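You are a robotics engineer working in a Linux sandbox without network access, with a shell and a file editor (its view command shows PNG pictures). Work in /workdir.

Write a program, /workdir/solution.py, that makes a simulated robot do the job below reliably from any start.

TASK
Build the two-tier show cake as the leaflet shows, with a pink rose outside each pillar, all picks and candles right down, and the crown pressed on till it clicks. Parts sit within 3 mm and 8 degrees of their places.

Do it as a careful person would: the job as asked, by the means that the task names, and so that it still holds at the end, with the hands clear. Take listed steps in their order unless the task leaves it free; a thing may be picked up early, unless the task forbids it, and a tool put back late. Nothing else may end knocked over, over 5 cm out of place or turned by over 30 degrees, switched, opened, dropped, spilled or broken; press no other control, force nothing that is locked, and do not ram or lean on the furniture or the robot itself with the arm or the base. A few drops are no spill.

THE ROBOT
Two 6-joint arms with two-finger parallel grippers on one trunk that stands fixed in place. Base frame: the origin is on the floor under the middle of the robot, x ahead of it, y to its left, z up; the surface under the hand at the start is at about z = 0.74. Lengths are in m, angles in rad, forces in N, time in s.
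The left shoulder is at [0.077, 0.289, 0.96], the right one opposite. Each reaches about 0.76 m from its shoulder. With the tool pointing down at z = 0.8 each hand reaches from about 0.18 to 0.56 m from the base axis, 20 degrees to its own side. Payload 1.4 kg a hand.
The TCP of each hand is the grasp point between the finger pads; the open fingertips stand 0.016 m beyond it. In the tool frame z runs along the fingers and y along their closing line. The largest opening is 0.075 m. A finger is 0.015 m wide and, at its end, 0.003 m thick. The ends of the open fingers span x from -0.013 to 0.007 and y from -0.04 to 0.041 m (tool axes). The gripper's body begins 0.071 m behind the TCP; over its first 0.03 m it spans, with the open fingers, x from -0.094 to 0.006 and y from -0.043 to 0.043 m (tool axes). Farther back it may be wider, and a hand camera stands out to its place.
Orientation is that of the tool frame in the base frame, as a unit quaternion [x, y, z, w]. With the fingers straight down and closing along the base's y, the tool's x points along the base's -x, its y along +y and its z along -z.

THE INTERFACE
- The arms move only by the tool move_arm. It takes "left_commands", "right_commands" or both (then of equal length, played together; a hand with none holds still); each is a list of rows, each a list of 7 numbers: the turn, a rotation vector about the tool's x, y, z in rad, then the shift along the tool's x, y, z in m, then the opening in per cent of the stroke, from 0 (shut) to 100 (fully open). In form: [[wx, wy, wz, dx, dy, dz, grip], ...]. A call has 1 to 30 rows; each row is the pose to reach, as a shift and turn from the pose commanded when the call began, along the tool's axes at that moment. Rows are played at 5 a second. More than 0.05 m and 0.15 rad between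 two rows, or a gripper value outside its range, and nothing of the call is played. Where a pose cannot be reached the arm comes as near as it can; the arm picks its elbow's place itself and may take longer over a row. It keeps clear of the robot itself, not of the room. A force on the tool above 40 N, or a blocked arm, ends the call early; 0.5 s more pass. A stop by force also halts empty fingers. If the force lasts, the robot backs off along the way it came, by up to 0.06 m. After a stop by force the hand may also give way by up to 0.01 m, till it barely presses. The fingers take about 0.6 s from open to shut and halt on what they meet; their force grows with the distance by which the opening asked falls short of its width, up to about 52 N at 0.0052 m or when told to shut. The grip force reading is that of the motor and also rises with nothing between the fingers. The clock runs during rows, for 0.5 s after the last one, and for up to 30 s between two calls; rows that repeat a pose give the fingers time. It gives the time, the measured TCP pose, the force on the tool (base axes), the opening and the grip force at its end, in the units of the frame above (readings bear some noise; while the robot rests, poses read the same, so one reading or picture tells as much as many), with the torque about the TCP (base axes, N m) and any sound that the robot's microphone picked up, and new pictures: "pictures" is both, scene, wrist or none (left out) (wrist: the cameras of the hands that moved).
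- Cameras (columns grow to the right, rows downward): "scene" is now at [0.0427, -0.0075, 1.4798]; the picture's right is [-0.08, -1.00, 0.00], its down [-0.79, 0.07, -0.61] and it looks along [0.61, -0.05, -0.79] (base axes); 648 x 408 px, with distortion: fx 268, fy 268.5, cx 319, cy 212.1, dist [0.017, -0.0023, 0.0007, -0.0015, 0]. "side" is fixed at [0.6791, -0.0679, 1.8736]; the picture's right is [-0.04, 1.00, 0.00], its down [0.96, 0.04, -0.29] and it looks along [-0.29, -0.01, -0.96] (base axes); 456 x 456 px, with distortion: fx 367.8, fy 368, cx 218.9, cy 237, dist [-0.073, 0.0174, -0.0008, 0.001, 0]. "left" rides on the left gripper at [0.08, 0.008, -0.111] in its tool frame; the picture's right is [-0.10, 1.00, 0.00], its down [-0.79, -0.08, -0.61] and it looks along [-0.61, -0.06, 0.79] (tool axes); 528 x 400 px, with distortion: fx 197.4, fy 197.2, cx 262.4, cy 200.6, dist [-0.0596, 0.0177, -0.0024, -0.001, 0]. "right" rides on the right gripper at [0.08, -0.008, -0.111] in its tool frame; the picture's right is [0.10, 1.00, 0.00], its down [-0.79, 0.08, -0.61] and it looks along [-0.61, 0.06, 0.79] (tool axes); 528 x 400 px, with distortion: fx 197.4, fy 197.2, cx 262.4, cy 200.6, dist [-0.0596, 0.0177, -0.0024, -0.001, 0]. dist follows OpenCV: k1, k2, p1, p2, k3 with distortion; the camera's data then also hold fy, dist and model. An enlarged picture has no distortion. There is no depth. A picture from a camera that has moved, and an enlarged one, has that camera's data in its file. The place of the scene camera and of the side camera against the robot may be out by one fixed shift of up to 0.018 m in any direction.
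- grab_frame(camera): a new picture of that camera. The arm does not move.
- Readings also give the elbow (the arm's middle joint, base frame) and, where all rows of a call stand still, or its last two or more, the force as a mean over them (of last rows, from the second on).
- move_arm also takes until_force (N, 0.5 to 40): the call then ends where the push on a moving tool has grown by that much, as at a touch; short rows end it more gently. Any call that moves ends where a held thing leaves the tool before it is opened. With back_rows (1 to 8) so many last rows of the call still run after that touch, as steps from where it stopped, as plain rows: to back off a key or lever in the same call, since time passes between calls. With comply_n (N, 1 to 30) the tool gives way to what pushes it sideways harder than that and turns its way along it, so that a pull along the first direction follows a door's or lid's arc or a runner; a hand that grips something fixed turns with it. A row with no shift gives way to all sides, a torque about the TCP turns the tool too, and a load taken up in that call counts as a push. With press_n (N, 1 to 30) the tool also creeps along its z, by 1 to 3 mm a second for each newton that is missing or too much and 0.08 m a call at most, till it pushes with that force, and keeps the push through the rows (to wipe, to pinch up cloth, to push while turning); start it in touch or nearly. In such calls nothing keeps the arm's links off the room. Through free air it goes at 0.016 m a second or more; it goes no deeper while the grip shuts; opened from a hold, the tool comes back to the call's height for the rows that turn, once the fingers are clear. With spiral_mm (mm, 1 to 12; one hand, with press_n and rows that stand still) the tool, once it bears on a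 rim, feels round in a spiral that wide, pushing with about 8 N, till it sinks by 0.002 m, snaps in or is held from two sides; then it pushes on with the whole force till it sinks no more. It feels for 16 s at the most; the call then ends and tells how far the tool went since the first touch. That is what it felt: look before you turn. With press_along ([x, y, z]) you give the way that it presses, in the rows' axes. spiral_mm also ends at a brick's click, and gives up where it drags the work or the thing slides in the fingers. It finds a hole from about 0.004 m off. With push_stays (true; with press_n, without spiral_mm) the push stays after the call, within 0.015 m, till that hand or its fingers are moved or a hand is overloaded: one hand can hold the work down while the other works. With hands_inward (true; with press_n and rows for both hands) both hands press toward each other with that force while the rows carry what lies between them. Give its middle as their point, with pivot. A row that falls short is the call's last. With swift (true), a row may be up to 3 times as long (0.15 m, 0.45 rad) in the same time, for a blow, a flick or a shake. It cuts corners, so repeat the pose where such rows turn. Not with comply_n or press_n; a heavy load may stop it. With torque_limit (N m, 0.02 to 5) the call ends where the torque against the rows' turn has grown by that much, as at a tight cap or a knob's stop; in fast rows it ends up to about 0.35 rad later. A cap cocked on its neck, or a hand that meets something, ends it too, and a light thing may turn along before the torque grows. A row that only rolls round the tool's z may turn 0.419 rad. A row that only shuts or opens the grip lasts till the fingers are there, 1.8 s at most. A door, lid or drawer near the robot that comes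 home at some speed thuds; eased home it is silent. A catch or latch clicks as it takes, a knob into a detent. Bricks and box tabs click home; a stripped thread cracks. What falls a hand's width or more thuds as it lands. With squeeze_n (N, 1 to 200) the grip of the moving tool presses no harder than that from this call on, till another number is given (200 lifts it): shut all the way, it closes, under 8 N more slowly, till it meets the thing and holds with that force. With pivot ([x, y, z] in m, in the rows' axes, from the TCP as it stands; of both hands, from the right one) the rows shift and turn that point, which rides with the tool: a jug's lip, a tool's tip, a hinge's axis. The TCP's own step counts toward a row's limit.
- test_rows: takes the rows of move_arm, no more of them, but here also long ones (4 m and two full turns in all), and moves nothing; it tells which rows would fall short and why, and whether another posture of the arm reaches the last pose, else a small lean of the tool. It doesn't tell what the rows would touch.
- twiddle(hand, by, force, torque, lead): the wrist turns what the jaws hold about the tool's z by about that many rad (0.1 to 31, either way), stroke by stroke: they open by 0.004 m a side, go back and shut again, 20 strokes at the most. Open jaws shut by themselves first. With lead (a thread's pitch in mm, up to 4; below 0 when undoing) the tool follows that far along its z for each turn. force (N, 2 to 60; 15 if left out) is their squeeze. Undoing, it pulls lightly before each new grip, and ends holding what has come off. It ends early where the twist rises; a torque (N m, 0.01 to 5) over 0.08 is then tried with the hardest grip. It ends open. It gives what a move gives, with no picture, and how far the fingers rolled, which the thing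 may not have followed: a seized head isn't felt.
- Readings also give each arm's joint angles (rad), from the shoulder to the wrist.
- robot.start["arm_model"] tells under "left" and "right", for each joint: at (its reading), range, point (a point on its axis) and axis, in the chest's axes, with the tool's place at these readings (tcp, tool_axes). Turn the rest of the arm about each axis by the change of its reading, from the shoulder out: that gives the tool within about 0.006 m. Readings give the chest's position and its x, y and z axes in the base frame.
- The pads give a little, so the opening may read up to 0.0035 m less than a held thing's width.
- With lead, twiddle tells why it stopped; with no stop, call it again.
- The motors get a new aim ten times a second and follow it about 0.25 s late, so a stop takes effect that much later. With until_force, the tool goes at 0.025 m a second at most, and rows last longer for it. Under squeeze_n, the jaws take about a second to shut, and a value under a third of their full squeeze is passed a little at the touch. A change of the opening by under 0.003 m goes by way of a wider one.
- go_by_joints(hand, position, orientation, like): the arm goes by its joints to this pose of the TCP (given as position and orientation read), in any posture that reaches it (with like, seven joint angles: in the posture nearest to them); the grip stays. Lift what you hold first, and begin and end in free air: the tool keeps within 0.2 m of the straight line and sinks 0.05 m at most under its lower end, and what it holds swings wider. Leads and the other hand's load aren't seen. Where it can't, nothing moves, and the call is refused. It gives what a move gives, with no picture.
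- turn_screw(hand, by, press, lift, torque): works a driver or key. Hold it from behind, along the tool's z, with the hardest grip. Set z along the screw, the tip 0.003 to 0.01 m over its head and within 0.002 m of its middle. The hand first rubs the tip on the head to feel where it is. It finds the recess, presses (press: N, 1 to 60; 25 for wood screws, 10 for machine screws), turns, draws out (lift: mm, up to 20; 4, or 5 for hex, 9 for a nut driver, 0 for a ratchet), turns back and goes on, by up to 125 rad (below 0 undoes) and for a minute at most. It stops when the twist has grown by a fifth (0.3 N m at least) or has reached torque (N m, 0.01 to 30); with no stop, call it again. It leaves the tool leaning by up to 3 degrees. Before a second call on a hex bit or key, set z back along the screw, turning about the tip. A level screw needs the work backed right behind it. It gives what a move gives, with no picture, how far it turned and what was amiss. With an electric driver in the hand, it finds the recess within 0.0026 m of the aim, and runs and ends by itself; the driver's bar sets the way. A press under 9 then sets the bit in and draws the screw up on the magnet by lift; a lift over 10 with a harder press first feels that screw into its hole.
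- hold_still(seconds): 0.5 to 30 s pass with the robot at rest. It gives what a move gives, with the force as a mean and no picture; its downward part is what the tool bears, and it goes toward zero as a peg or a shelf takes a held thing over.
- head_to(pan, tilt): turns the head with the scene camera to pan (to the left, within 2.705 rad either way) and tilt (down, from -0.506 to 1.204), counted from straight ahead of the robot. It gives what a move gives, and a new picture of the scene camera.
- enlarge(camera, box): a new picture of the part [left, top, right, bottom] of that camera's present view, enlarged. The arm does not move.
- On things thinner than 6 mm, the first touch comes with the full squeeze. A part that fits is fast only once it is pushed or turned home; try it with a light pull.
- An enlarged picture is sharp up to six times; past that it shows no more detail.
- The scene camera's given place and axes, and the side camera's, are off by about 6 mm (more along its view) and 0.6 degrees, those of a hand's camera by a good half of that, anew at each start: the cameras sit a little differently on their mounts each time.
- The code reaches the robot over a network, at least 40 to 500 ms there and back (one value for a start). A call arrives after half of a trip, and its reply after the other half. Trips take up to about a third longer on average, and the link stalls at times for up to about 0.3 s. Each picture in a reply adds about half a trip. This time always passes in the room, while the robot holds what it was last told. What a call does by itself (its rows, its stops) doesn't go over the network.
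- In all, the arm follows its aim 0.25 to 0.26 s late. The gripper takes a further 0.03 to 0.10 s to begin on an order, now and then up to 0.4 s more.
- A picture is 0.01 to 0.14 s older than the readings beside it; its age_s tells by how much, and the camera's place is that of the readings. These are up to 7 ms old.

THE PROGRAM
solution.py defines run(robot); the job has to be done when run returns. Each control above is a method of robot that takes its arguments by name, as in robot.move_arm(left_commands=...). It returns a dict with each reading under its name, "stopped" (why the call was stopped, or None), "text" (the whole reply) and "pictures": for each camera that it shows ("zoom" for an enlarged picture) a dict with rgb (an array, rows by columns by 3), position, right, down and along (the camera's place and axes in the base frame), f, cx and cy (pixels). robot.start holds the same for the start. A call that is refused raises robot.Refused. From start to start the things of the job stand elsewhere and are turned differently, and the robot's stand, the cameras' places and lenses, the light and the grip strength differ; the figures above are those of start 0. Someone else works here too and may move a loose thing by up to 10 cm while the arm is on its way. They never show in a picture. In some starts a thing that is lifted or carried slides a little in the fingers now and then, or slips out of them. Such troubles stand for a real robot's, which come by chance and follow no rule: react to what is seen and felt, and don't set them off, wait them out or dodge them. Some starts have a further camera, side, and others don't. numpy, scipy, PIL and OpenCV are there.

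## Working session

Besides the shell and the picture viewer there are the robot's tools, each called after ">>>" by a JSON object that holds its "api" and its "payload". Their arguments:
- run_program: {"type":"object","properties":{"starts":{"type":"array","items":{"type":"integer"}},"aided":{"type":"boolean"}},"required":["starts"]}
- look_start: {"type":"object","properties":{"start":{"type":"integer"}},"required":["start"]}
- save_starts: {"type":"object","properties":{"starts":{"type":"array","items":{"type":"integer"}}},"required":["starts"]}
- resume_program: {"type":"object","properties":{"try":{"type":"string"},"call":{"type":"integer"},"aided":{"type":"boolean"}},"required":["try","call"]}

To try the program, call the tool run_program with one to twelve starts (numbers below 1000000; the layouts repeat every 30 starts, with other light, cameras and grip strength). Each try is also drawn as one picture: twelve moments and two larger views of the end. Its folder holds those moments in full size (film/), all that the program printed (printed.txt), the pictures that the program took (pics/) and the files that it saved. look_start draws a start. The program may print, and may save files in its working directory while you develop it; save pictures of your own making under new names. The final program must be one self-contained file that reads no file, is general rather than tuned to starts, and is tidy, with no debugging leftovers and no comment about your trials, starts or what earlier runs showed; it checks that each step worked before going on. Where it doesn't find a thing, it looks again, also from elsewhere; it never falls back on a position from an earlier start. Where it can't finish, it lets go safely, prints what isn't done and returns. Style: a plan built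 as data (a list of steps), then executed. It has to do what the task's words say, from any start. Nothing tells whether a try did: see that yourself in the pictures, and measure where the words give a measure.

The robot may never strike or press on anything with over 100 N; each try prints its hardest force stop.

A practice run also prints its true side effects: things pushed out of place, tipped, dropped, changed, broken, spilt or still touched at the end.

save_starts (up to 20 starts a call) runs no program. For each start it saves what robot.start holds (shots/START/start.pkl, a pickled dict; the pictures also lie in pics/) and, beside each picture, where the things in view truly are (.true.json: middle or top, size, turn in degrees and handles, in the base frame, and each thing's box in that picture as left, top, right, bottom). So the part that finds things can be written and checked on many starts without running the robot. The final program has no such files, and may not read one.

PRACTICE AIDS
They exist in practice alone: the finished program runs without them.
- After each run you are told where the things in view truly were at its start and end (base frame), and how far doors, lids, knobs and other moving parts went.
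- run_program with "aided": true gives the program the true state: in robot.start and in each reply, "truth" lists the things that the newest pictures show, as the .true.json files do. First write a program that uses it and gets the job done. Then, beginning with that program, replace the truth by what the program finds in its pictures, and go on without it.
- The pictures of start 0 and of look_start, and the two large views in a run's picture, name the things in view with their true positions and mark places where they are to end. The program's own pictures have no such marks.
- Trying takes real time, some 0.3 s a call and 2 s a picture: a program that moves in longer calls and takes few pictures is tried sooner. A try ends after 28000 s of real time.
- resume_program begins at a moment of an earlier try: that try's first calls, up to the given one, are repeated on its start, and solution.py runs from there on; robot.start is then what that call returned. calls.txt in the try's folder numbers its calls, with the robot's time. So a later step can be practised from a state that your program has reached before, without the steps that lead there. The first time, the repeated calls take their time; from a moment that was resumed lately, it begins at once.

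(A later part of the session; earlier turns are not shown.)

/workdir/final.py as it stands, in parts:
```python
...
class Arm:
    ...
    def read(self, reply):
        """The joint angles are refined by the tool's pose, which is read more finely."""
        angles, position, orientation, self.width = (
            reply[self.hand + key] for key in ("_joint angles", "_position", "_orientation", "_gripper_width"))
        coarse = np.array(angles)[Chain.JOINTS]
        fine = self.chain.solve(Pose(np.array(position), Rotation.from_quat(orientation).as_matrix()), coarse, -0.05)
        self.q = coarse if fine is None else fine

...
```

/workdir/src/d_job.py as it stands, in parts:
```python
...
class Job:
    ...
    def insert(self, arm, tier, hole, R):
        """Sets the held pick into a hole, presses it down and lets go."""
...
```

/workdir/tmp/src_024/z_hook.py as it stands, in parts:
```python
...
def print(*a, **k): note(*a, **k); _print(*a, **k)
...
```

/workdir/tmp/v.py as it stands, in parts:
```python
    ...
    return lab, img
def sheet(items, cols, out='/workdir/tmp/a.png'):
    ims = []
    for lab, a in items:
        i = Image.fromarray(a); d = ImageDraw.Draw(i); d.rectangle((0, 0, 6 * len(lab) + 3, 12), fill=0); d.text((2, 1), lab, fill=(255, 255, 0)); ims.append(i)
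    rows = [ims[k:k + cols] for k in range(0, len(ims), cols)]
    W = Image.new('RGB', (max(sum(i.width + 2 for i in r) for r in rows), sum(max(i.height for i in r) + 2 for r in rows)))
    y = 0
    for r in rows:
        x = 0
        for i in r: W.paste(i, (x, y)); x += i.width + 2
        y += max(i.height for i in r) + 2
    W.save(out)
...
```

>>> {"api": "run_program", "payload": {"starts": [108,109,110,111,112,113,114,115,116,117,118,119]}}

```text
start 108: the program ran to its end; ended at 1234 s after 725 calls; force stops 0; side effects: none; picture: runs/038_start108/film.png
truly, at the start (base frame, m): lower cake tier middle [0.484, -0.009, 0.773], turned -85.0 degrees; pink sugar rose middle [0.373, 0.308, 0.774], turned -90.0 degrees; yellow sugar rose middle [0.373, 0.25, 0.774], turned -90.0 degrees; yellow sugar rose middle [0.373, 0.192, 0.774], turned -90.0 degrees; pink sugar rose middle [0.431, 0.308, 0.774], turned -90.0 degrees; yellow sugar rose middle [0.431, 0.25, 0.774], turned -90.0 degrees; yellow sugar rose middle [0.431, 0.192, 0.774], turned -90.0 degrees; pink sugar rose middle [0.489, 0.308, 0.774], turned -90.0 degrees; yellow sugar rose middle [0.489, 0.25, 0.774], turned -90.0 degrees; yellow sugar rose middle [0.489, 0.192, 0.774], turned -90.0 degrees; cake pillar middle [0.547, 0.308, 0.785], turned -90.0 degrees; cake pillar middle [0.547, 0.25, 0.785], turned -90.0 degrees; cake pillar middle [0.547, 0.192, 0.785], turned -90.0 degrees; upper cake tier middle [0.504, -0.314, 0.804], turned -94.0 degrees; blue cake candle middle [0.349, -0.238, 0.778], turned -94.0 degrees; blue cake candle middle [0.346, -0.281, 0.778], turned -94.0 degrees
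truly, at the end (base frame, m): lower cake tier middle [0.484, -0.009, 0.773], turned -85.0 degrees; pink sugar rose middle [0.436, 0.061, 0.804], turned -125.0 degrees; yellow sugar rose middle [0.403, 0.013, 0.804], turned -121.0 degrees; yellow sugar rose middle [0.492, 0.075, 0.804], turned -99.0 degrees; pink sugar rose middle [0.448, -0.086, 0.804], turned -135.0 degrees; yellow sugar rose middle [0.407, -0.045, 0.804], turned -106.0 degrees; yellow sugar rose middle [0.545, 0.051, 0.804], turned -92.0 degrees; pink sugar rose middle [0.569, -0.002, 0.804], turned -91.0 degrees; yellow sugar rose middle [0.506, -0.092, 0.804], turned -124.0 degrees; yellow sugar rose middle [0.554, -0.058, 0.804], turned -152.0 degrees; cake pillar middle [0.461, 0.025, 0.815], turned -106.0 degrees; cake pillar middle [0.467, -0.047, 0.815], turned -104.0 degrees; cake pillar middle [0.527, -0.006, 0.815], turned -91.0 degrees; upper cake tier middle [0.485, -0.009, 0.9], turned -85.0 degrees; blue cake candle middle [0.519, 0.014, 0.91], turned -84.0 degrees; blue cake candle middle [0.45, 0.009, 0.91], turned -59.0 degrees
The cake is built.

start 109: the program ran to its end; ended at 1125 s after 729 calls; force stops 0; side effects: none; picture: runs/038_start109/film.png
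truly, at the start (base frame, m): lower cake tier middle [0.523, -0.005, 0.773], turned -93.0 degrees; pink sugar rose middle [0.365, 0.312, 0.774], turned -88.0 degrees; yellow sugar rose middle [0.368, 0.254, 0.774], turned -88.0 degrees; yellow sugar rose middle [0.37, 0.196, 0.774], turned -88.0 degrees; pink sugar rose middle [0.423, 0.314, 0.774], turned -88.0 degrees; yellow sugar rose middle [0.426, 0.256, 0.774], turned -88.0 degrees; yellow sugar rose middle [0.428, 0.198, 0.774], turned -88.0 degrees; pink sugar rose middle [0.481, 0.317, 0.774], turned -88.0 degrees; yellow sugar rose middle [0.484, 0.259, 0.774], turned -88.0 degrees; yellow sugar rose middle [0.486, 0.201, 0.774], turned -88.0 degrees; cake pillar middle [0.539, 0.319, 0.785], turned -88.0 degrees; cake pillar middle [0.542, 0.261, 0.785], turned -88.0 degrees; cake pillar middle [0.544, 0.203, 0.785], turned -88.0 degrees; upper cake tier middle [0.484, -0.313, 0.804], turned -106.0 degrees; blue cake candle middle [0.349, -0.205, 0.778], turned -106.0 degrees; blue cake candle middle [0.337, -0.247, 0.778], turned -106.0 degrees
truly, at the end (base frame, m): lower cake tier middle [0.524, -0.005, 0.773], turned -93.0 degrees; pink sugar rose middle [0.486, 0.071, 0.804], turned -118.0 degrees; yellow sugar rose middle [0.446, 0.028, 0.804], turned -115.0 degrees; yellow sugar rose middle [0.585, -0.064, 0.804], turned -111.0 degrees; pink sugar rose middle [0.477, -0.076, 0.804], turned -83.0 degrees; yellow sugar rose middle [0.442, -0.03, 0.804], turned -102.0 degrees; yellow sugar rose middle [0.534, -0.09, 0.804], turned -116.0 degrees; pink sugar rose middle [0.608, -0.01, 0.804], turned -100.0 degrees; yellow sugar rose middle [0.544, 0.078, 0.804], turned -87.0 degrees; yellow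 sugar rose middle [0.592, 0.045, 0.804], turned -100.0 degrees; cake pillar middle [0.505, 0.033, 0.815], turned -102.0 degrees; cake pillar middle [0.501, -0.04, 0.815], turned -102.0 degrees; cake pillar middle [0.566, -0.007, 0.815], turned -88.0 degrees; upper cake tier middle [0.525, -0.005, 0.9], turned -94.0 degrees; blue cake candle middle [0.56, 0.012, 0.91], turned -95.0 degrees; blue cake candle middle [0.522, -0.045, 0.91], turned -88.0 degrees
The cake is built.

start 110: the program ran to its end; ended at 1018 s after 739 calls; force stops 0; side effects: none; picture: runs/038_start110/film.png
truly, at the start (base frame, m): lower cake tier middle [0.516, -0.01, 0.773], turned -82.0 degrees; pink sugar rose middle [0.36, 0.314, 0.774], turned -91.0 degrees; yellow sugar rose middle [0.359, 0.256, 0.774], turned -91.0 degrees; yellow sugar rose middle [0.357, 0.198, 0.774], turned -91.0 degrees; pink sugar rose middle [0.418, 0.312, 0.774], turned -91.0 degrees; yellow sugar rose middle [0.417, 0.254, 0.774], turned -91.0 degrees; yellow sugar rose middle [0.415, 0.196, 0.774], turned -91.0 degrees; pink sugar rose middle [0.476, 0.311, 0.774], turned -91.0 degrees; yellow sugar rose middle [0.475, 0.253, 0.774], turned -91.0 degrees; yellow sugar rose middle [0.473, 0.195, 0.774], turned -91.0 degrees; cake pillar middle [0.534, 0.31, 0.785], turned -91.0 degrees; cake pillar middle [0.533, 0.252, 0.785], turned -91.0 degrees; cake pillar middle [0.531, 0.194, 0.785], turned -91.0 degrees; upper cake tier middle [0.524, -0.303, 0.804], turned -92.0 degrees; blue cake candle middle [0.367, -0.233, 0.778], turned -92.0 degrees; blue cake candle middle [0.366, -0.277, 0.778], turned -92.0 degrees
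truly, at the end (base frame, m): lower cake tier middle [0.516, -0.01, 0.773], turned -82.0 degrees; pink sugar rose middle [0.465, 0.057, 0.804], turned -125.0 degrees; yellow sugar rose middle [0.589, -0.055, 0.804], turned -108.0 degrees; yellow sugar rose middle [0.543, -0.091, 0.804], turned -102.0 degrees; pink sugar rose middle [0.485, -0.088, 0.804], turned -67.0 degrees; yellow sugar rose middle [0.434, 0.008, 0.804], turned -122.0 degrees; yellow sugar rose middle [0.52, 0.075, 0.804], turned -101.0 degrees; pink sugar rose middle [0.601, 0.002, 0.804], turned -92.0 degrees; yellow sugar rose middle [0.442, -0.05, 0.804], turned -98.0 degrees; yellow sugar rose middle [0.574, 0.053, 0.804], turned -83.0 degrees; cake pillar middle [0.491, 0.024, 0.815], turned -97.0 degrees; cake pillar middle [0.501, -0.049, 0.815], turned -96.0 degrees; cake pillar middle [0.559, -0.004, 0.815], turned -92.0 degrees; upper cake tier middle [0.518, -0.009, 0.9], turned -82.0 degrees; blue cake candle middle [0.55, 0.015, 0.91], turned -79.0 degrees; blue cake candle middle [0.481, 0.006, 0.91], turned -60.0 degrees
The cake is built.

start 111: the program ran to its end; ended at 996 s after 683 calls; force stops 0; side effects: none; picture: runs/038_start111/film.png
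truly, at the start (base frame, m): lower cake tier middle [0.468, 0.005, 0.773], turned -94.0 degrees; pink sugar rose middle [0.369, 0.341, 0.774], turned -88.0 degrees; yellow sugar rose middle [0.371, 0.283, 0.774], turned -88.0 degrees; yellow sugar rose middle [0.372, 0.225, 0.774], turned -88.0 degrees; pink sugar rose middle [0.427, 0.342, 0.774], turned -88.0 degrees; yellow sugar rose middle [0.429, 0.284, 0.774], turned -88.0 degrees; yellow sugar rose middle [0.43, 0.226, 0.774], turned -88.0 degrees; pink sugar rose middle [0.485, 0.344, 0.774], turned -88.0 degrees; yellow sugar rose middle [0.487, 0.286, 0.774], turned -88.0 degrees; yellow sugar rose middle [0.488, 0.228, 0.774], turned -88.0 degrees; cake pillar middle [0.543, 0.346, 0.785], turned -88.0 degrees; cake pillar middle [0.545, 0.288, 0.785], turned -88.0 degrees; cake pillar middle [0.546, 0.23, 0.785], turned -88.0 degrees; upper cake tier middle [0.541, -0.338, 0.804], turned -109.0 degrees; blue cake candle middle [0.413, -0.223, 0.778], turned -109.0 degrees; blue cake candle middle [0.398, -0.264, 0.778], turned -109.0 degrees
truly, at the end (base frame, m): lower cake tier middle [0.469, 0.005, 0.773], turned -94.0 degrees; pink sugar rose middle [0.432, 0.081, 0.804], turned -128.0 degrees; yellow sugar rose middle [0.391, 0.039, 0.804], turned -124.0 degrees; yellow sugar rose middle [0.387, -0.019, 0.804], turned -119.0 degrees; pink sugar rose middle [0.421, -0.065, 0.804], turned 150.0 degrees; yellow sugar rose middle [0.49, 0.087, 0.804], turned -82.0 degrees; yellow sugar rose middle [0.538, 0.055, 0.804], turned -85.0 degrees; pink sugar rose middle [0.554, -0.001, 0.804], turned -85.0 degrees; yellow sugar rose middle [0.477, -0.08, 0.804], turned -148.0 degrees; yellow sugar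 rose middle [0.53, -0.054, 0.804], turned -168.0 degrees; cake pillar middle [0.446, -0.03, 0.815], turned -154.0 degrees; cake pillar middle [0.451, 0.043, 0.815], turned -101.0 degrees; cake pillar middle [0.511, 0.002, 0.815], turned -94.0 degrees; upper cake tier middle [0.47, 0.005, 0.9], turned -94.0 degrees; blue cake candle middle [0.437, 0.028, 0.91], turned -80.0 degrees; blue cake candle middle [0.468, -0.035, 0.91], turned -83.0 degrees
The cake is built.

start 112: the program ran to its end; ended at 1217 s after 733 calls; force stops 0; side effects: none; picture: runs/038_start112/film.png
truly, at the start (base frame, m): lower cake tier middle [0.473, -0.003, 0.773], turned -102.0 degrees; pink sugar rose middle [0.361, 0.347, 0.774], turned -90.0 degrees; yellow sugar rose middle [0.361, 0.289, 0.774], turned -90.0 degrees; yellow sugar rose middle [0.361, 0.231, 0.774], turned -90.0 degrees; pink sugar rose middle [0.419, 0.348, 0.774], turned -90.0 degrees; yellow sugar rose middle [0.419, 0.29, 0.774], turned -90.0 degrees; yellow sugar rose middle [0.419, 0.232, 0.774], turned -90.0 degrees; pink sugar rose middle [0.477, 0.348, 0.774], turned -90.0 degrees; yellow sugar rose middle [0.477, 0.29, 0.774], turned -90.0 degrees; yellow sugar rose middle [0.477, 0.232, 0.774], turned -90.0 degrees; cake pillar middle [0.535, 0.348, 0.785], turned -90.0 degrees; cake pillar middle [0.535, 0.29, 0.785], turned -90.0 degrees; cake pillar middle [0.535, 0.232, 0.785], turned -90.0 degrees; upper cake tier middle [0.492, -0.305, 0.804], turned -102.0 degrees; blue cake candle middle [0.35, -0.208, 0.778], turned -102.0 degrees; blue cake candle middle [0.341, -0.251, 0.778], turned -102.0 degrees
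truly, at the end (base frame, m): lower cake tier middle [0.473, -0.003, 0.773], turned -102.0 degrees; pink sugar rose middle [0.448, 0.078, 0.804], turned -129.0 degrees; yellow sugar rose middle [0.401, 0.042, 0.804], turned -125.0 degrees; yellow sugar rose middle [0.389, -0.015, 0.804], turned -120.0 degrees; pink sugar rose middle [0.416, -0.066, 0.804], turned -134.0 degrees; yellow sugar rose middle [0.506, 0.075, 0.804], turned -95.0 degrees; yellow sugar rose middle [0.549, 0.036, 0.804], turned -88.0 degrees; pink sugar rose middle [0.556, -0.022, 0.804], turned -100.0 degrees; yellow sugar rose middle [0.469, -0.088, 0.804], turned -102.0 degrees; yellow sugar rose middle [0.525, -0.071, 0.804], turned -170.0 degrees; cake pillar middle [0.514, -0.012, 0.815], turned -101.0 degrees; cake pillar middle [0.461, 0.037, 0.815], turned -102.0 degrees; cake pillar middle [0.445, -0.034, 0.815], turned -103.0 degrees; upper cake tier middle [0.474, -0.002, 0.9], turned -102.0 degrees; blue cake candle middle [0.445, 0.025, 0.91], turned -79.0 degrees; blue cake candle middle [0.466, -0.041, 0.91], turned -80.0 degrees
Trouble: the crown is not where it was
The cake is built.

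start 113: the program ran to its end; ended at 977 s after 674 calls; force stops 0; side effects: none; picture: runs/038_start113/film.png
truly, at the start (base frame, m): lower cake tier middle [0.523, 0.002, 0.773], turned -87.0 degrees; pink sugar rose middle [0.369, 0.336, 0.774], turned -93.0 degrees; yellow sugar rose middle [0.366, 0.278, 0.774], turned -93.0 degrees; yellow sugar rose middle [0.363, 0.22, 0.774], turned -93.0 degrees; pink sugar rose middle [0.427, 0.333, 0.774], turned -93.0 degrees; yellow sugar rose middle [0.424, 0.275, 0.774], turned -93.0 degrees; yellow sugar rose middle [0.421, 0.217, 0.774], turned -93.0 degrees; pink sugar rose middle [0.485, 0.33, 0.774], turned -93.0 degrees; yellow sugar rose middle [0.482, 0.272, 0.774], turned -93.0 degrees; yellow sugar rose middle [0.479, 0.214, 0.774], turned -93.0 degrees; cake pillar middle [0.543, 0.327, 0.785], turned -93.0 degrees; cake pillar middle [0.54, 0.269, 0.785], turned -93.0 degrees; cake pillar middle [0.537, 0.211, 0.785], turned -93.0 degrees; upper cake tier middle [0.541, -0.314, 0.804], turned -105.0 degrees; blue cake candle middle [0.405, -0.209, 0.778], turned -105.0 degrees; blue cake candle middle [0.393, -0.252, 0.778], turned -105.0 degrees
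truly, at the end (base frame, m): lower cake tier middle [0.523, 0.002, 0.773], turned -87.0 degrees; pink sugar rose middle [0.477, 0.073, 0.804], turned -128.0 degrees; yellow sugar rose middle [0.591, -0.048, 0.804], turned -113.0 degrees; yellow sugar rose middle [0.543, -0.081, 0.804], turned -106.0 degrees; pink sugar rose middle [0.484, -0.073, 0.804], turned -160.0 degrees; yellow sugar rose middle [0.442, 0.027, 0.804], turned -125.0 degrees; yellow sugar rose middle [0.446, -0.031, 0.804], turned -120.0 degrees; pink sugar rose middle [0.608, 0.007, 0.804], turned -86.0 degrees; yellow sugar rose middle [0.534, 0.086, 0.804], turned -83.0 degrees; yellow sugar rose middle [0.586, 0.06, 0.804], turned -86.0 degrees; cake pillar middle [0.566, 0.005, 0.815], turned -97.0 degrees; cake pillar middle [0.501, 0.038, 0.815], turned -101.0 degrees; cake pillar middle [0.505, -0.035, 0.815], turned -102.0 degrees; upper cake tier middle [0.525, 0.003, 0.9], turned -87.0 degrees; blue cake candle middle [0.559, 0.025, 0.91], turned -97.0 degrees; blue cake candle middle [0.489, 0.021, 0.91], turned -77.0 degrees
The cake is built.

start 114: the program ran to its end; ended at 1175 s after 710 calls; force stops 0; side effects: none; picture: runs/038_start114/film.png
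truly, at the start (base frame, m): lower cake tier middle [0.473, 0.011, 0.773], turned -84.0 degrees; pink sugar rose middle [0.356, 0.313, 0.774], turned -88.0 degrees; yellow sugar rose middle [0.359, 0.255, 0.774], turned -88.0 degrees; yellow sugar rose middle [0.361, 0.197, 0.774], turned -88.0 degrees; pink sugar rose middle [0.414, 0.315, 0.774], turned -88.0 degrees; yellow sugar rose middle [0.417, 0.258, 0.774], turned -88.0 degrees; yellow sugar rose middle [0.419, 0.2, 0.774], turned -88.0 degrees; pink sugar rose middle [0.472, 0.318, 0.774], turned -88.0 degrees; yellow sugar rose middle [0.475, 0.26, 0.774], turned -88.0 degrees; yellow sugar rose middle [0.477, 0.202, 0.774], turned -88.0 degrees; cake pillar middle [0.53, 0.32, 0.785], turned -88.0 degrees; cake pillar middle [0.533, 0.262, 0.785], turned -88.0 degrees; cake pillar middle [0.535, 0.204, 0.785], turned -88.0 degrees; upper cake tier middle [0.521, -0.35, 0.804], turned -112.0 degrees; blue cake candle middle [0.4, -0.229, 0.778], turned -112.0 degrees; blue cake candle middle [0.383, -0.269, 0.778], turned -112.0 degrees
truly, at the end (base frame, m): lower cake tier middle [0.473, 0.011, 0.773], turned -84.0 degrees; pink sugar rose middle [0.424, 0.08, 0.804], turned -122.0 degrees; yellow sugar rose middle [0.39, 0.032, 0.804], turned -117.0 degrees; yellow sugar rose middle [0.48, 0.096, 0.804], turned -96.0 degrees; pink sugar rose middle [0.438, -0.067, 0.804], turned -134.0 degrees; yellow sugar rose middle [0.397, -0.026, 0.804], turned -104.0 degrees; yellow sugar rose middle [0.533, 0.072, 0.804], turned -89.0 degrees; pink sugar rose middle [0.557, 0.019, 0.804], turned -89.0 degrees; yellow sugar rose middle [0.496, -0.072, 0.804], turned -142.0 degrees; yellow sugar rose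 middle [0.544, -0.038, 0.804], turned -90.0 degrees; cake pillar middle [0.449, 0.045, 0.815], turned -104.0 degrees; cake pillar middle [0.456, -0.028, 0.815], turned -102.0 degrees; cake pillar middle [0.516, 0.015, 0.815], turned -100.0 degrees; upper cake tier middle [0.474, 0.011, 0.9], turned -84.0 degrees; blue cake candle middle [0.479, -0.028, 0.91], turned -91.0 degrees; blue cake candle middle [0.442, -0.012, 0.91], turned -79.0 degrees
The cake is built.

start 115: the program ran to its end; ended at 995 s after 700 calls; force stops 0; side effects: none; picture: runs/038_start115/film.png
truly, at the start (base frame, m): lower cake tier middle [0.518, 0.001, 0.773], turned -92.0 degrees; pink sugar rose middle [0.368, 0.317, 0.774], turned -86.0 degrees; yellow sugar rose middle [0.371, 0.259, 0.774], turned -86.0 degrees; yellow sugar rose middle [0.375, 0.201, 0.774], turned -86.0 degrees; pink sugar rose middle [0.425, 0.321, 0.774], turned -86.0 degrees; yellow sugar rose middle [0.429, 0.263, 0.774], turned -86.0 degrees; yellow sugar rose middle [0.433, 0.205, 0.774], turned -86.0 degrees; pink sugar rose middle [0.483, 0.325, 0.774], turned -86.0 degrees; yellow sugar rose middle [0.487, 0.267, 0.774], turned -86.0 degrees; yellow sugar rose middle [0.491, 0.209, 0.774], turned -86.0 degrees; cake pillar middle [0.541, 0.328, 0.785], turned -86.0 degrees; cake pillar middle [0.545, 0.271, 0.785], turned -86.0 degrees; cake pillar middle [0.549, 0.213, 0.785], turned -86.0 degrees; upper cake tier middle [0.534, -0.303, 0.804], turned -88.0 degrees; blue cake candle middle [0.373, -0.242, 0.778], turned -88.0 degrees; blue cake candle middle [0.375, -0.286, 0.778], turned -88.0 degrees
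truly, at the end (base frame, m): lower cake tier middle [0.518, 0.001, 0.773], turned -92.0 degrees; pink sugar rose middle [0.478, 0.076, 0.804], turned -116.0 degrees; yellow sugar rose middle [0.581, -0.056, 0.804], turned -113.0 degrees; yellow sugar rose middle [0.53, -0.083, 0.804], turned -99.0 degrees; pink sugar rose middle [0.473, -0.071, 0.804], turned -58.0 degrees; yellow sugar rose middle [0.44, 0.033, 0.804], turned -115.0 degrees; yellow sugar rose middle [0.437, -0.025, 0.804], turned -113.0 degrees; pink sugar rose middle [0.603, -0.003, 0.804], turned -98.0 degrees; yellow sugar rose middle [0.536, 0.084, 0.804], turned -86.0 degrees; yellow sugar rose middle [0.586, 0.053, 0.804], turned -89.0 degrees; cake pillar middle [0.499, 0.038, 0.815], turned -102.0 degrees; cake pillar middle [0.496, -0.035, 0.815], turned -103.0 degrees; cake pillar middle [0.56, -0.001, 0.815], turned -88.0 degrees; upper cake tier middle [0.519, 0.002, 0.9], turned -92.0 degrees; blue cake candle middle [0.554, 0.02, 0.91], turned -77.0 degrees; blue cake candle middle [0.484, -0.017, 0.91], turned -57.0 degrees
The cake is built.

start 116: the program ran to its end; ended at 1085 s after 706 calls; force stops 0; side effects: none; picture: runs/038_start116/film.png
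truly, at the start (base frame, m): lower cake tier middle [0.461, -0.007, 0.773], turned -96.0 degrees; pink sugar rose middle [0.368, 0.313, 0.774], turned -91.0 degrees; yellow sugar rose middle [0.367, 0.255, 0.774], turned -91.0 degrees; yellow sugar rose middle [0.366, 0.197, 0.774], turned -91.0 degrees; pink sugar rose middle [0.426, 0.312, 0.774], turned -91.0 degrees; yellow sugar rose middle [0.425, 0.254, 0.774], turned -91.0 degrees; yellow sugar rose middle [0.424, 0.196, 0.774], turned -91.0 degrees; pink sugar rose middle [0.484, 0.311, 0.774], turned -91.0 degrees; yellow sugar rose middle [0.483, 0.253, 0.774], turned -91.0 degrees; yellow sugar rose middle [0.482, 0.195, 0.774], turned -91.0 degrees; cake pillar middle [0.542, 0.31, 0.785], turned -91.0 degrees; cake pillar middle [0.541, 0.252, 0.785], turned -91.0 degrees; cake pillar middle [0.54, 0.194, 0.785], turned -91.0 degrees; upper cake tier middle [0.535, -0.341, 0.804], turned -108.0 degrees; blue cake candle middle [0.404, -0.229, 0.778], turned -108.0 degrees; blue cake candle middle [0.39, -0.271, 0.778], turned -108.0 degrees
truly, at the end (base frame, m): lower cake tier middle [0.461, -0.008, 0.773], turned -96.0 degrees; pink sugar rose middle [0.427, 0.07, 0.804], turned -125.0 degrees; yellow sugar rose middle [0.385, 0.029, 0.804], turned -122.0 degrees; yellow sugar rose middle [0.379, -0.029, 0.804], turned -118.0 degrees; pink sugar rose middle [0.411, -0.076, 0.804], turned -70.0 degrees; yellow sugar rose middle [0.485, 0.074, 0.804], turned -91.0 degrees; yellow sugar rose middle [0.532, 0.04, 0.804], turned -83.0 degrees; pink sugar rose middle [0.545, -0.016, 0.804], turned -105.0 degrees; yellow sugar rose middle [0.467, -0.093, 0.804], turned -147.0 degrees; yellow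 sugar rose middle [0.52, -0.069, 0.804], turned -166.0 degrees; cake pillar middle [0.444, 0.031, 0.815], turned -110.0 degrees; cake pillar middle [0.437, -0.041, 0.815], turned -109.0 degrees; cake pillar middle [0.503, -0.012, 0.815], turned -94.0 degrees; upper cake tier middle [0.462, -0.007, 0.9], turned -96.0 degrees; blue cake candle middle [0.43, 0.017, 0.91], turned -78.0 degrees; blue cake candle middle [0.458, -0.046, 0.91], turned -82.0 degrees
The cake is built.

start 117: the program ran to its end; ended at 1650 s after 1266 calls; force stops 0; side effects: none; picture: runs/038_start117/film.png
truly, at the start (base frame, m): lower cake tier middle [0.484, -0.005, 0.773], turned -83.0 degrees; pink sugar rose middle [0.371, 0.333, 0.774], turned -98.0 degrees; yellow sugar rose middle [0.363, 0.275, 0.774], turned -98.0 degrees; yellow sugar rose middle [0.355, 0.218, 0.774], turned -98.0 degrees; pink sugar rose middle [0.428, 0.325, 0.774], turned -98.0 degrees; yellow sugar rose middle [0.421, 0.267, 0.774], turned -98.0 degrees; yellow sugar rose middle [0.413, 0.21, 0.774], turned -98.0 degrees; pink sugar rose middle [0.486, 0.317, 0.774], turned -98.0 degrees; yellow sugar rose middle [0.478, 0.26, 0.774], turned -98.0 degrees; yellow sugar rose middle [0.47, 0.202, 0.774], turned -98.0 degrees; cake pillar middle [0.543, 0.309, 0.785], turned -98.0 degrees; cake pillar middle [0.536, 0.252, 0.785], turned -98.0 degrees; cake pillar middle [0.528, 0.194, 0.785], turned -98.0 degrees; upper cake tier middle [0.521, -0.346, 0.804], turned -99.0 degrees; blue cake candle middle [0.374, -0.256, 0.778], turned -99.0 degrees; blue cake candle middle [0.367, -0.299, 0.778], turned -99.0 degrees
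truly, at the end (base frame, m): lower cake tier middle [0.484, -0.005, 0.773], turned -83.0 degrees; pink sugar rose middle [0.371, 0.333, 0.774], turned -98.0 degrees; yellow sugar rose middle [0.363, 0.275, 0.774], turned -98.0 degrees; yellow sugar rose middle [0.355, 0.218, 0.774], turned -98.0 degrees; pink sugar rose middle [0.428, 0.325, 0.774], turned -98.0 degrees; yellow sugar rose middle [0.421, 0.267, 0.774], turned -98.0 degrees; yellow sugar rose middle [0.413, 0.21, 0.774], turned -98.0 degrees; pink sugar rose middle [0.486, 0.317, 0.774], turned -98.0 degrees; yellow sugar rose middle [0.478, 0.26, 0.774], turned -98.0 degrees; yellow sugar rose middle [0.47, 0.202, 0.774], turned -98.0 degrees; cake pillar middle [0.543, 0.309, 0.785], turned -98.0 degrees; cake pillar middle [0.536, 0.252, 0.785], turned -98.0 degrees; cake pillar middle [0.528, 0.194, 0.785], turned -98.0 degrees; upper cake tier middle [0.521, -0.346, 0.804], turned -99.0 degrees; blue cake candle middle [0.374, -0.256, 0.778], turned -99.0 degrees; blue cake candle middle [0.367, -0.299, 0.778], turned -99.0 degrees
Trouble: the right arm cannot be calibrated
Trouble: the right arm cannot be calibrated
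Trouble: the right arm cannot be calibrated
Trouble: the right arm cannot be calibrated
Trouble: the right arm cannot be calibrated
Trouble: the right arm cannot be calibrated
Trouble: the right arm cannot be calibrated
Trouble: the right arm cannot be calibrated
Not done: calibrate the arms; set the pillars; set the pink roses; set the yellow roses; set the upper tier on the pillars; set the candles; press the crown on; check the candles and the crown; take the hands away

start 118: the program ran to its end; ended at 982 s after 694 calls; force stops 0; side effects: none; picture: runs/038_start118/film.png
truly, at the start (base frame, m): lower cake tier middle [0.525, 0.0, 0.773], turned -97.0 degrees; pink sugar rose middle [0.363, 0.328, 0.774], turned -94.0 degrees; yellow sugar rose middle [0.359, 0.27, 0.774], turned -94.0 degrees; yellow sugar rose middle [0.355, 0.213, 0.774], turned -94.0 degrees; pink sugar rose middle [0.421, 0.324, 0.774], turned -94.0 degrees; yellow sugar rose middle [0.417, 0.266, 0.774], turned -94.0 degrees; yellow sugar rose middle [0.413, 0.208, 0.774], turned -94.0 degrees; pink sugar rose middle [0.479, 0.32, 0.774], turned -94.0 degrees; yellow sugar rose middle [0.475, 0.262, 0.774], turned -94.0 degrees; yellow sugar rose middle [0.471, 0.204, 0.774], turned -94.0 degrees; cake pillar middle [0.537, 0.316, 0.785], turned -94.0 degrees; cake pillar middle [0.533, 0.258, 0.785], turned -94.0 degrees; cake pillar middle [0.529, 0.2, 0.785], turned -94.0 degrees; upper cake tier middle [0.523, -0.266, 0.804], turned -87.0 degrees; blue cake candle middle [0.361, -0.208, 0.778], turned -87.0 degrees; blue cake candle middle [0.363, -0.252, 0.778], turned -87.0 degrees
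truly, at the end (base frame, m): lower cake tier middle [0.525, 0.0, 0.773], turned -97.0 degrees; pink sugar rose middle [0.492, 0.078, 0.804], turned -126.0 degrees; yellow sugar rose middle [0.45, 0.038, 0.804], turned -122.0 degrees; yellow sugar rose middle [0.584, -0.062, 0.804], turned -119.0 degrees; pink sugar rose middle [0.475, -0.068, 0.804], turned -130.0 degrees; yellow sugar rose middle [0.443, -0.02, 0.804], turned -98.0 degrees; yellow sugar rose middle [0.53, -0.085, 0.804], turned -125.0 degrees; pink sugar rose middle [0.61, -0.01, 0.804], turned -96.0 degrees; yellow sugar rose middle [0.55, 0.081, 0.804], turned -83.0 degrees; yellow sugar rose middle [0.597, 0.046, 0.804], turned -106.0 degrees; cake pillar middle [0.5, -0.033, 0.815], turned -107.0 degrees; cake pillar middle [0.509, 0.039, 0.815], turned -100.0 degrees; cake pillar middle [0.567, -0.005, 0.815], turned -93.0 degrees; upper cake tier middle [0.526, 0.001, 0.9], turned -97.0 degrees; blue cake candle middle [0.494, 0.025, 0.91], turned -66.0 degrees; blue cake candle middle [0.522, -0.039, 0.91], turned -66.0 degrees
The cake is built.

start 119: the program ran to its end; ended at 1173 s after 694 calls; force stops 0; side effects: none; picture: runs/038_start119/film.png
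truly, at the start (base frame, m): lower cake tier middle [0.461, -0.006, 0.773], turned -80.0 degrees; pink sugar rose middle [0.37, 0.323, 0.774], turned -89.0 degrees; yellow sugar rose middle [0.371, 0.265, 0.774], turned -89.0 degrees; yellow sugar rose middle [0.372, 0.207, 0.774], turned -89.0 degrees; pink sugar rose middle [0.428, 0.324, 0.774], turned -89.0 degrees; yellow sugar rose middle [0.429, 0.266, 0.774], turned -89.0 degrees; yellow sugar rose middle [0.43, 0.208, 0.774], turned -89.0 degrees; pink sugar rose middle [0.486, 0.325, 0.774], turned -89.0 degrees; yellow sugar rose middle [0.487, 0.267, 0.774], turned -89.0 degrees; yellow sugar rose middle [0.488, 0.209, 0.774], turned -89.0 degrees; cake pillar middle [0.544, 0.326, 0.785], turned -89.0 degrees; cake pillar middle [0.545, 0.268, 0.785], turned -89.0 degrees; cake pillar middle [0.546, 0.21, 0.785], turned -89.0 degrees; upper cake tier middle [0.548, -0.361, 0.804], turned -107.0 degrees; blue cake candle middle [0.415, -0.252, 0.778], turned -107.0 degrees; blue cake candle middle [0.402, -0.294, 0.778], turned -107.0 degrees
truly, at the end (base frame, m): lower cake tier middle [0.461, -0.006, 0.773], turned -80.0 degrees; pink sugar rose middle [0.406, 0.059, 0.804], turned -128.0 degrees; yellow sugar rose middle [0.377, 0.008, 0.804], turned -124.0 degrees; yellow sugar rose middle [0.46, 0.079, 0.804], turned -102.0 degrees; pink sugar rose middle [0.433, -0.086, 0.804], turned -127.0 degrees; yellow sugar rose middle [0.388, -0.05, 0.804], turned -111.0 degrees; yellow sugar rose middle [0.516, 0.06, 0.804], turned -83.0 degrees; pink sugar rose middle [0.545, 0.009, 0.804], turned -93.0 degrees; yellow sugar rose middle [0.491, -0.086, 0.804], turned -115.0 degrees; yellow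 sugar rose middle [0.535, -0.048, 0.804], turned -144.0 degrees; cake pillar middle [0.434, 0.026, 0.815], turned -99.0 degrees; cake pillar middle [0.447, -0.045, 0.815], turned -108.0 degrees; cake pillar middle [0.503, 0.002, 0.815], turned -104.0 degrees; upper cake tier middle [0.462, -0.005, 0.9], turned -79.0 degrees; blue cake candle middle [0.469, -0.044, 0.91], turned -83.0 degrees; blue cake candle middle [0.424, 0.009, 0.91], turned -67.0 degrees
The cake is built.
```

```bash
cd /workdir && mkdir -p keep && cp -r runs/038_start117 keep/ && ls keep/038_start117/pics | wc -l && sed -n 1,110p keep/038_start117/calls.txt | awk '{printf "%s:%s ", $1, $4}'; echo; ls keep/038_start117/pics | head -120 | grep png | tr '\n' ' '; ls; ls src; cat mk.sh; cat tmp/sub.py
```

```text
1064
1:move_arm 2:move_arm 3:head_to 4:enlarge 5:head_to 6:enlarge 7:test_rows 8:move_arm 9:enlarge 10:test_rows 11:move_arm 12:enlarge 13:enlarge 14:test_rows 15:move_arm 16:enlarge 17:test_rows 18:move_arm 19:enlarge 20:test_rows 21:move_arm 22:enlarge 23:test_rows 24:move_arm 25:enlarge 26:test_rows 27:move_arm 28:enlarge 29:test_rows 30:move_arm 31:enlarge 32:test_rows 33:move_arm 34:enlarge 35:test_rows 36:move_arm 37:enlarge 38:test_rows 39:move_arm 40:enlarge 41:move_arm 42:head_to 43:enlarge 44:test_rows 45:move_arm 46:enlarge 47:test_rows 48:move_arm 49:enlarge 50:enlarge 51:test_rows 52:move_arm 53:enlarge 54:enlarge 55:test_rows 56:move_arm 57:enlarge 58:enlarge 59:test_rows 60:move_arm 61:enlarge 62:test_rows 63:move_arm 64:enlarge 65:test_rows 66:move_arm 67:enlarge 68:test_rows 69:move_arm 70:enlarge 71:test_rows 72:move_arm 73:enlarge 74:test_rows 75:move_arm 76:enlarge 77:test_rows 78:move_arm 79:enlarge 80:move_arm 81:head_to 82:enlarge 83:test_rows 84:move_arm 85:enlarge 86:test_rows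 87:move_arm 88:enlarge 89:enlarge 90:test_rows 91:move_arm 92:enlarge 93:enlarge 94:test_rows 95:move_arm 96:enlarge 97:enlarge 98:test_rows 99:move_arm 100:enlarge 101:test_rows 102:move_arm 103:enlarge 104:test_rows 105:move_arm 106:enlarge 107:test_rows 108:move_arm 109:enlarge 110:test_rows 
000_left.png 000_right.png 000_scene.png 000_side.png 004_scene.png 005_zoom.png 006_scene.png 007_zoom.png 011_zoom.png 014_zoom.png 015_zoom.png 019_zoom.png 023_zoom.png 026_zoom.png 030_zoom.png 033_zoom.png 037_zoom.png 040_zoom.png 044_zoom.png 047_zoom.png 050_scene.png 051_zoom.png 054_zoom.png 058_zoom.png 059_zoom.png 063_zoom.png 064_zoom.png 068_zoom.png 069_zoom.png 072_zoom.png 076_zoom.png 079_zoom.png 083_zoom.png 086_zoom.png 090_zoom.png 093_zoom.png 096_scene.png 097_zoom.png 1000_zoom.png 1003_zoom.png 1006_zoom.png 1007_zoom.png 100_zoom.png 1010_zoom.png 1013_zoom.png 1016_zoom.png 1019_zoom.png 1022_zoom.png 1025_zoom.png 1028_zoom.png 1031_zoom.png 1034_zoom.png 1036_scene.png 1037_zoom.png 1040_zoom.png 1043_zoom.png 1044_zoom.png 1047_zoom.png 1048_zoom.png 104_zoom.png dev
final.py
keep
mk.sh
old3
pics
res.sh
runs
shots
solution.py
src
start0
tmp
a_base.py
b_parts.py
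c_arm.py
d_job.py
z_hook.py
#!/bin/bash
# dev build -> solution.py ; clean build -> final.py
cd /workdir; cat src/a_base.py src/b_parts.py src/c_arm.py src/d_job.py > tmp/dev.py; cat tmp/dev.py src/z_hook.py $1 > solution.py
grep -vE '^ +(note|log|checkpoint|trace)\(' tmp/dev.py > final.py
python3 -c "import ast;ast.parse(open('solution.py').read());ast.parse(open('final.py').read())"
def sub(p, pairs):
    s=open(p).read()
    for old,new in pairs:
        assert s.count(old)==1,(old,s.count(old))
        s=s.replace(old,new)
    open(p,'w').write(s)
```

View /workdir/runs/038_start117/film.png

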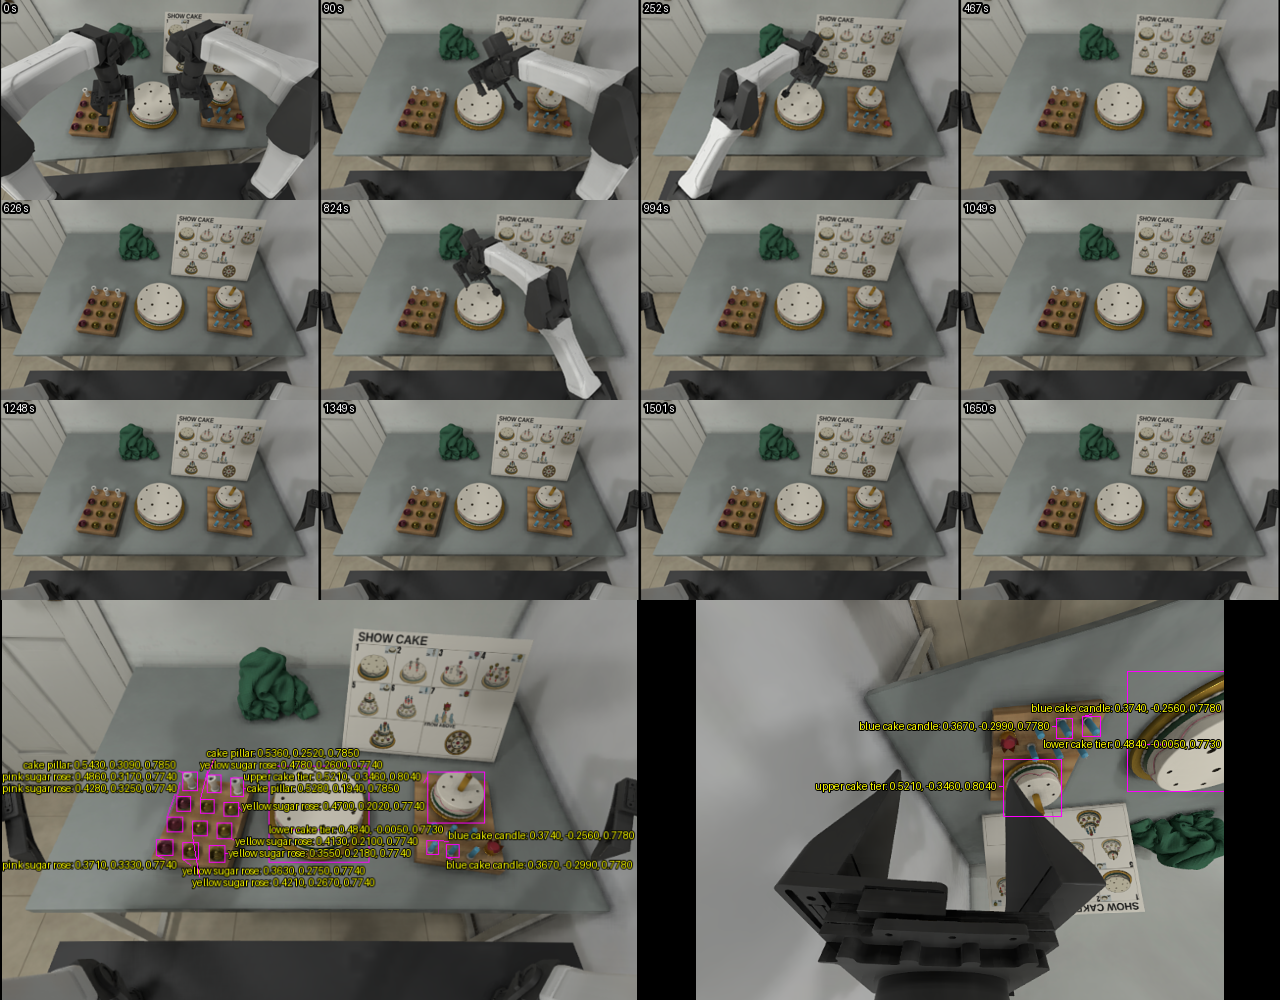

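```bash
cd /workdir && python - <<'EOF'
import sys, glob, numpy as np, cv2, json
sys.path.insert(0,'/workdir/tmp')
from v import sheet
from PIL import Image
items=[]
for n in ('015','059','064','069'):
    p='keep/038_start117/pics/%s_zoom.png'%n
    a=np.array(Image.open(p).convert('RGB'))
    print(a.shape, open(p.replace('.png','.json')).read()[:600].replace('\n',' ').replace('  ',''))
    items.append((n,a))
sheet(items,2)
EOF
```

```text
(399, 528, 3) {"position": [0.3314, 0.1104, 0.9368], "right": [0.6766, 0.7356, 0.0331], "down": [0.384, -0.3908, 0.8365], "along": [0.6282, -0.5533, -0.5469], "f": 696.5, "cx": 264.9, "cy": 281.7, "age_s": 0.018}
(399, 528, 3) {"position": [0.3203, -0.1285, 0.9509], "right": [-0.6345, 0.7725, -0.0291], "down": [0.3853, 0.3487, 0.8544], "along": [0.6701, 0.5308, -0.5188], "f": 701.5, "cx": 263.1, "cy": 282.3, "age_s": 0.031}
(399, 528, 3) {"position": [0.3641, -0.1676, 0.9504], "right": [-0.9483, 0.3117, -0.0595], "down": [0.0965, 0.4618, 0.8818], "along": [0.3022, 0.8304, -0.468], "f": 706.4, "cx": 264.9, "cy": 283.1, "age_s": 0.043}
(399, 528, 3) {"position": [0.2909, -0.0638, 0.9483], "right": [-0.071, 0.9975, 0.0088], "down": [0.463, 0.0251, 0.8859], "along": [0.8835, 0.067, -0.4636], "f": 706.4, "cx": 264.9, "cy": 284.7, "age_s": 0.027}
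```

View /workdir/tmp/a.png

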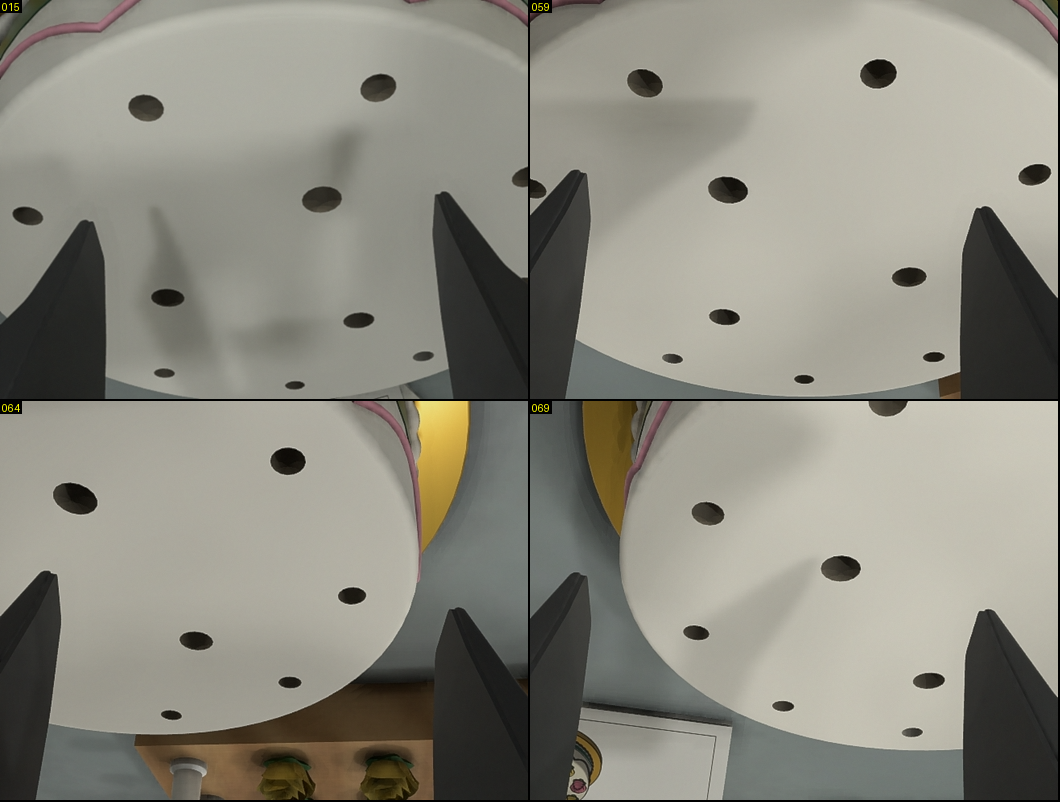

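>>> {"api": "save_starts", "payload": {"starts": [117]}}

```text
shots/117: start.pkl, pics/000_scene.true.json, pics/000_right.true.json, pics/000_left.true.json, pics/000_side.true.json
```

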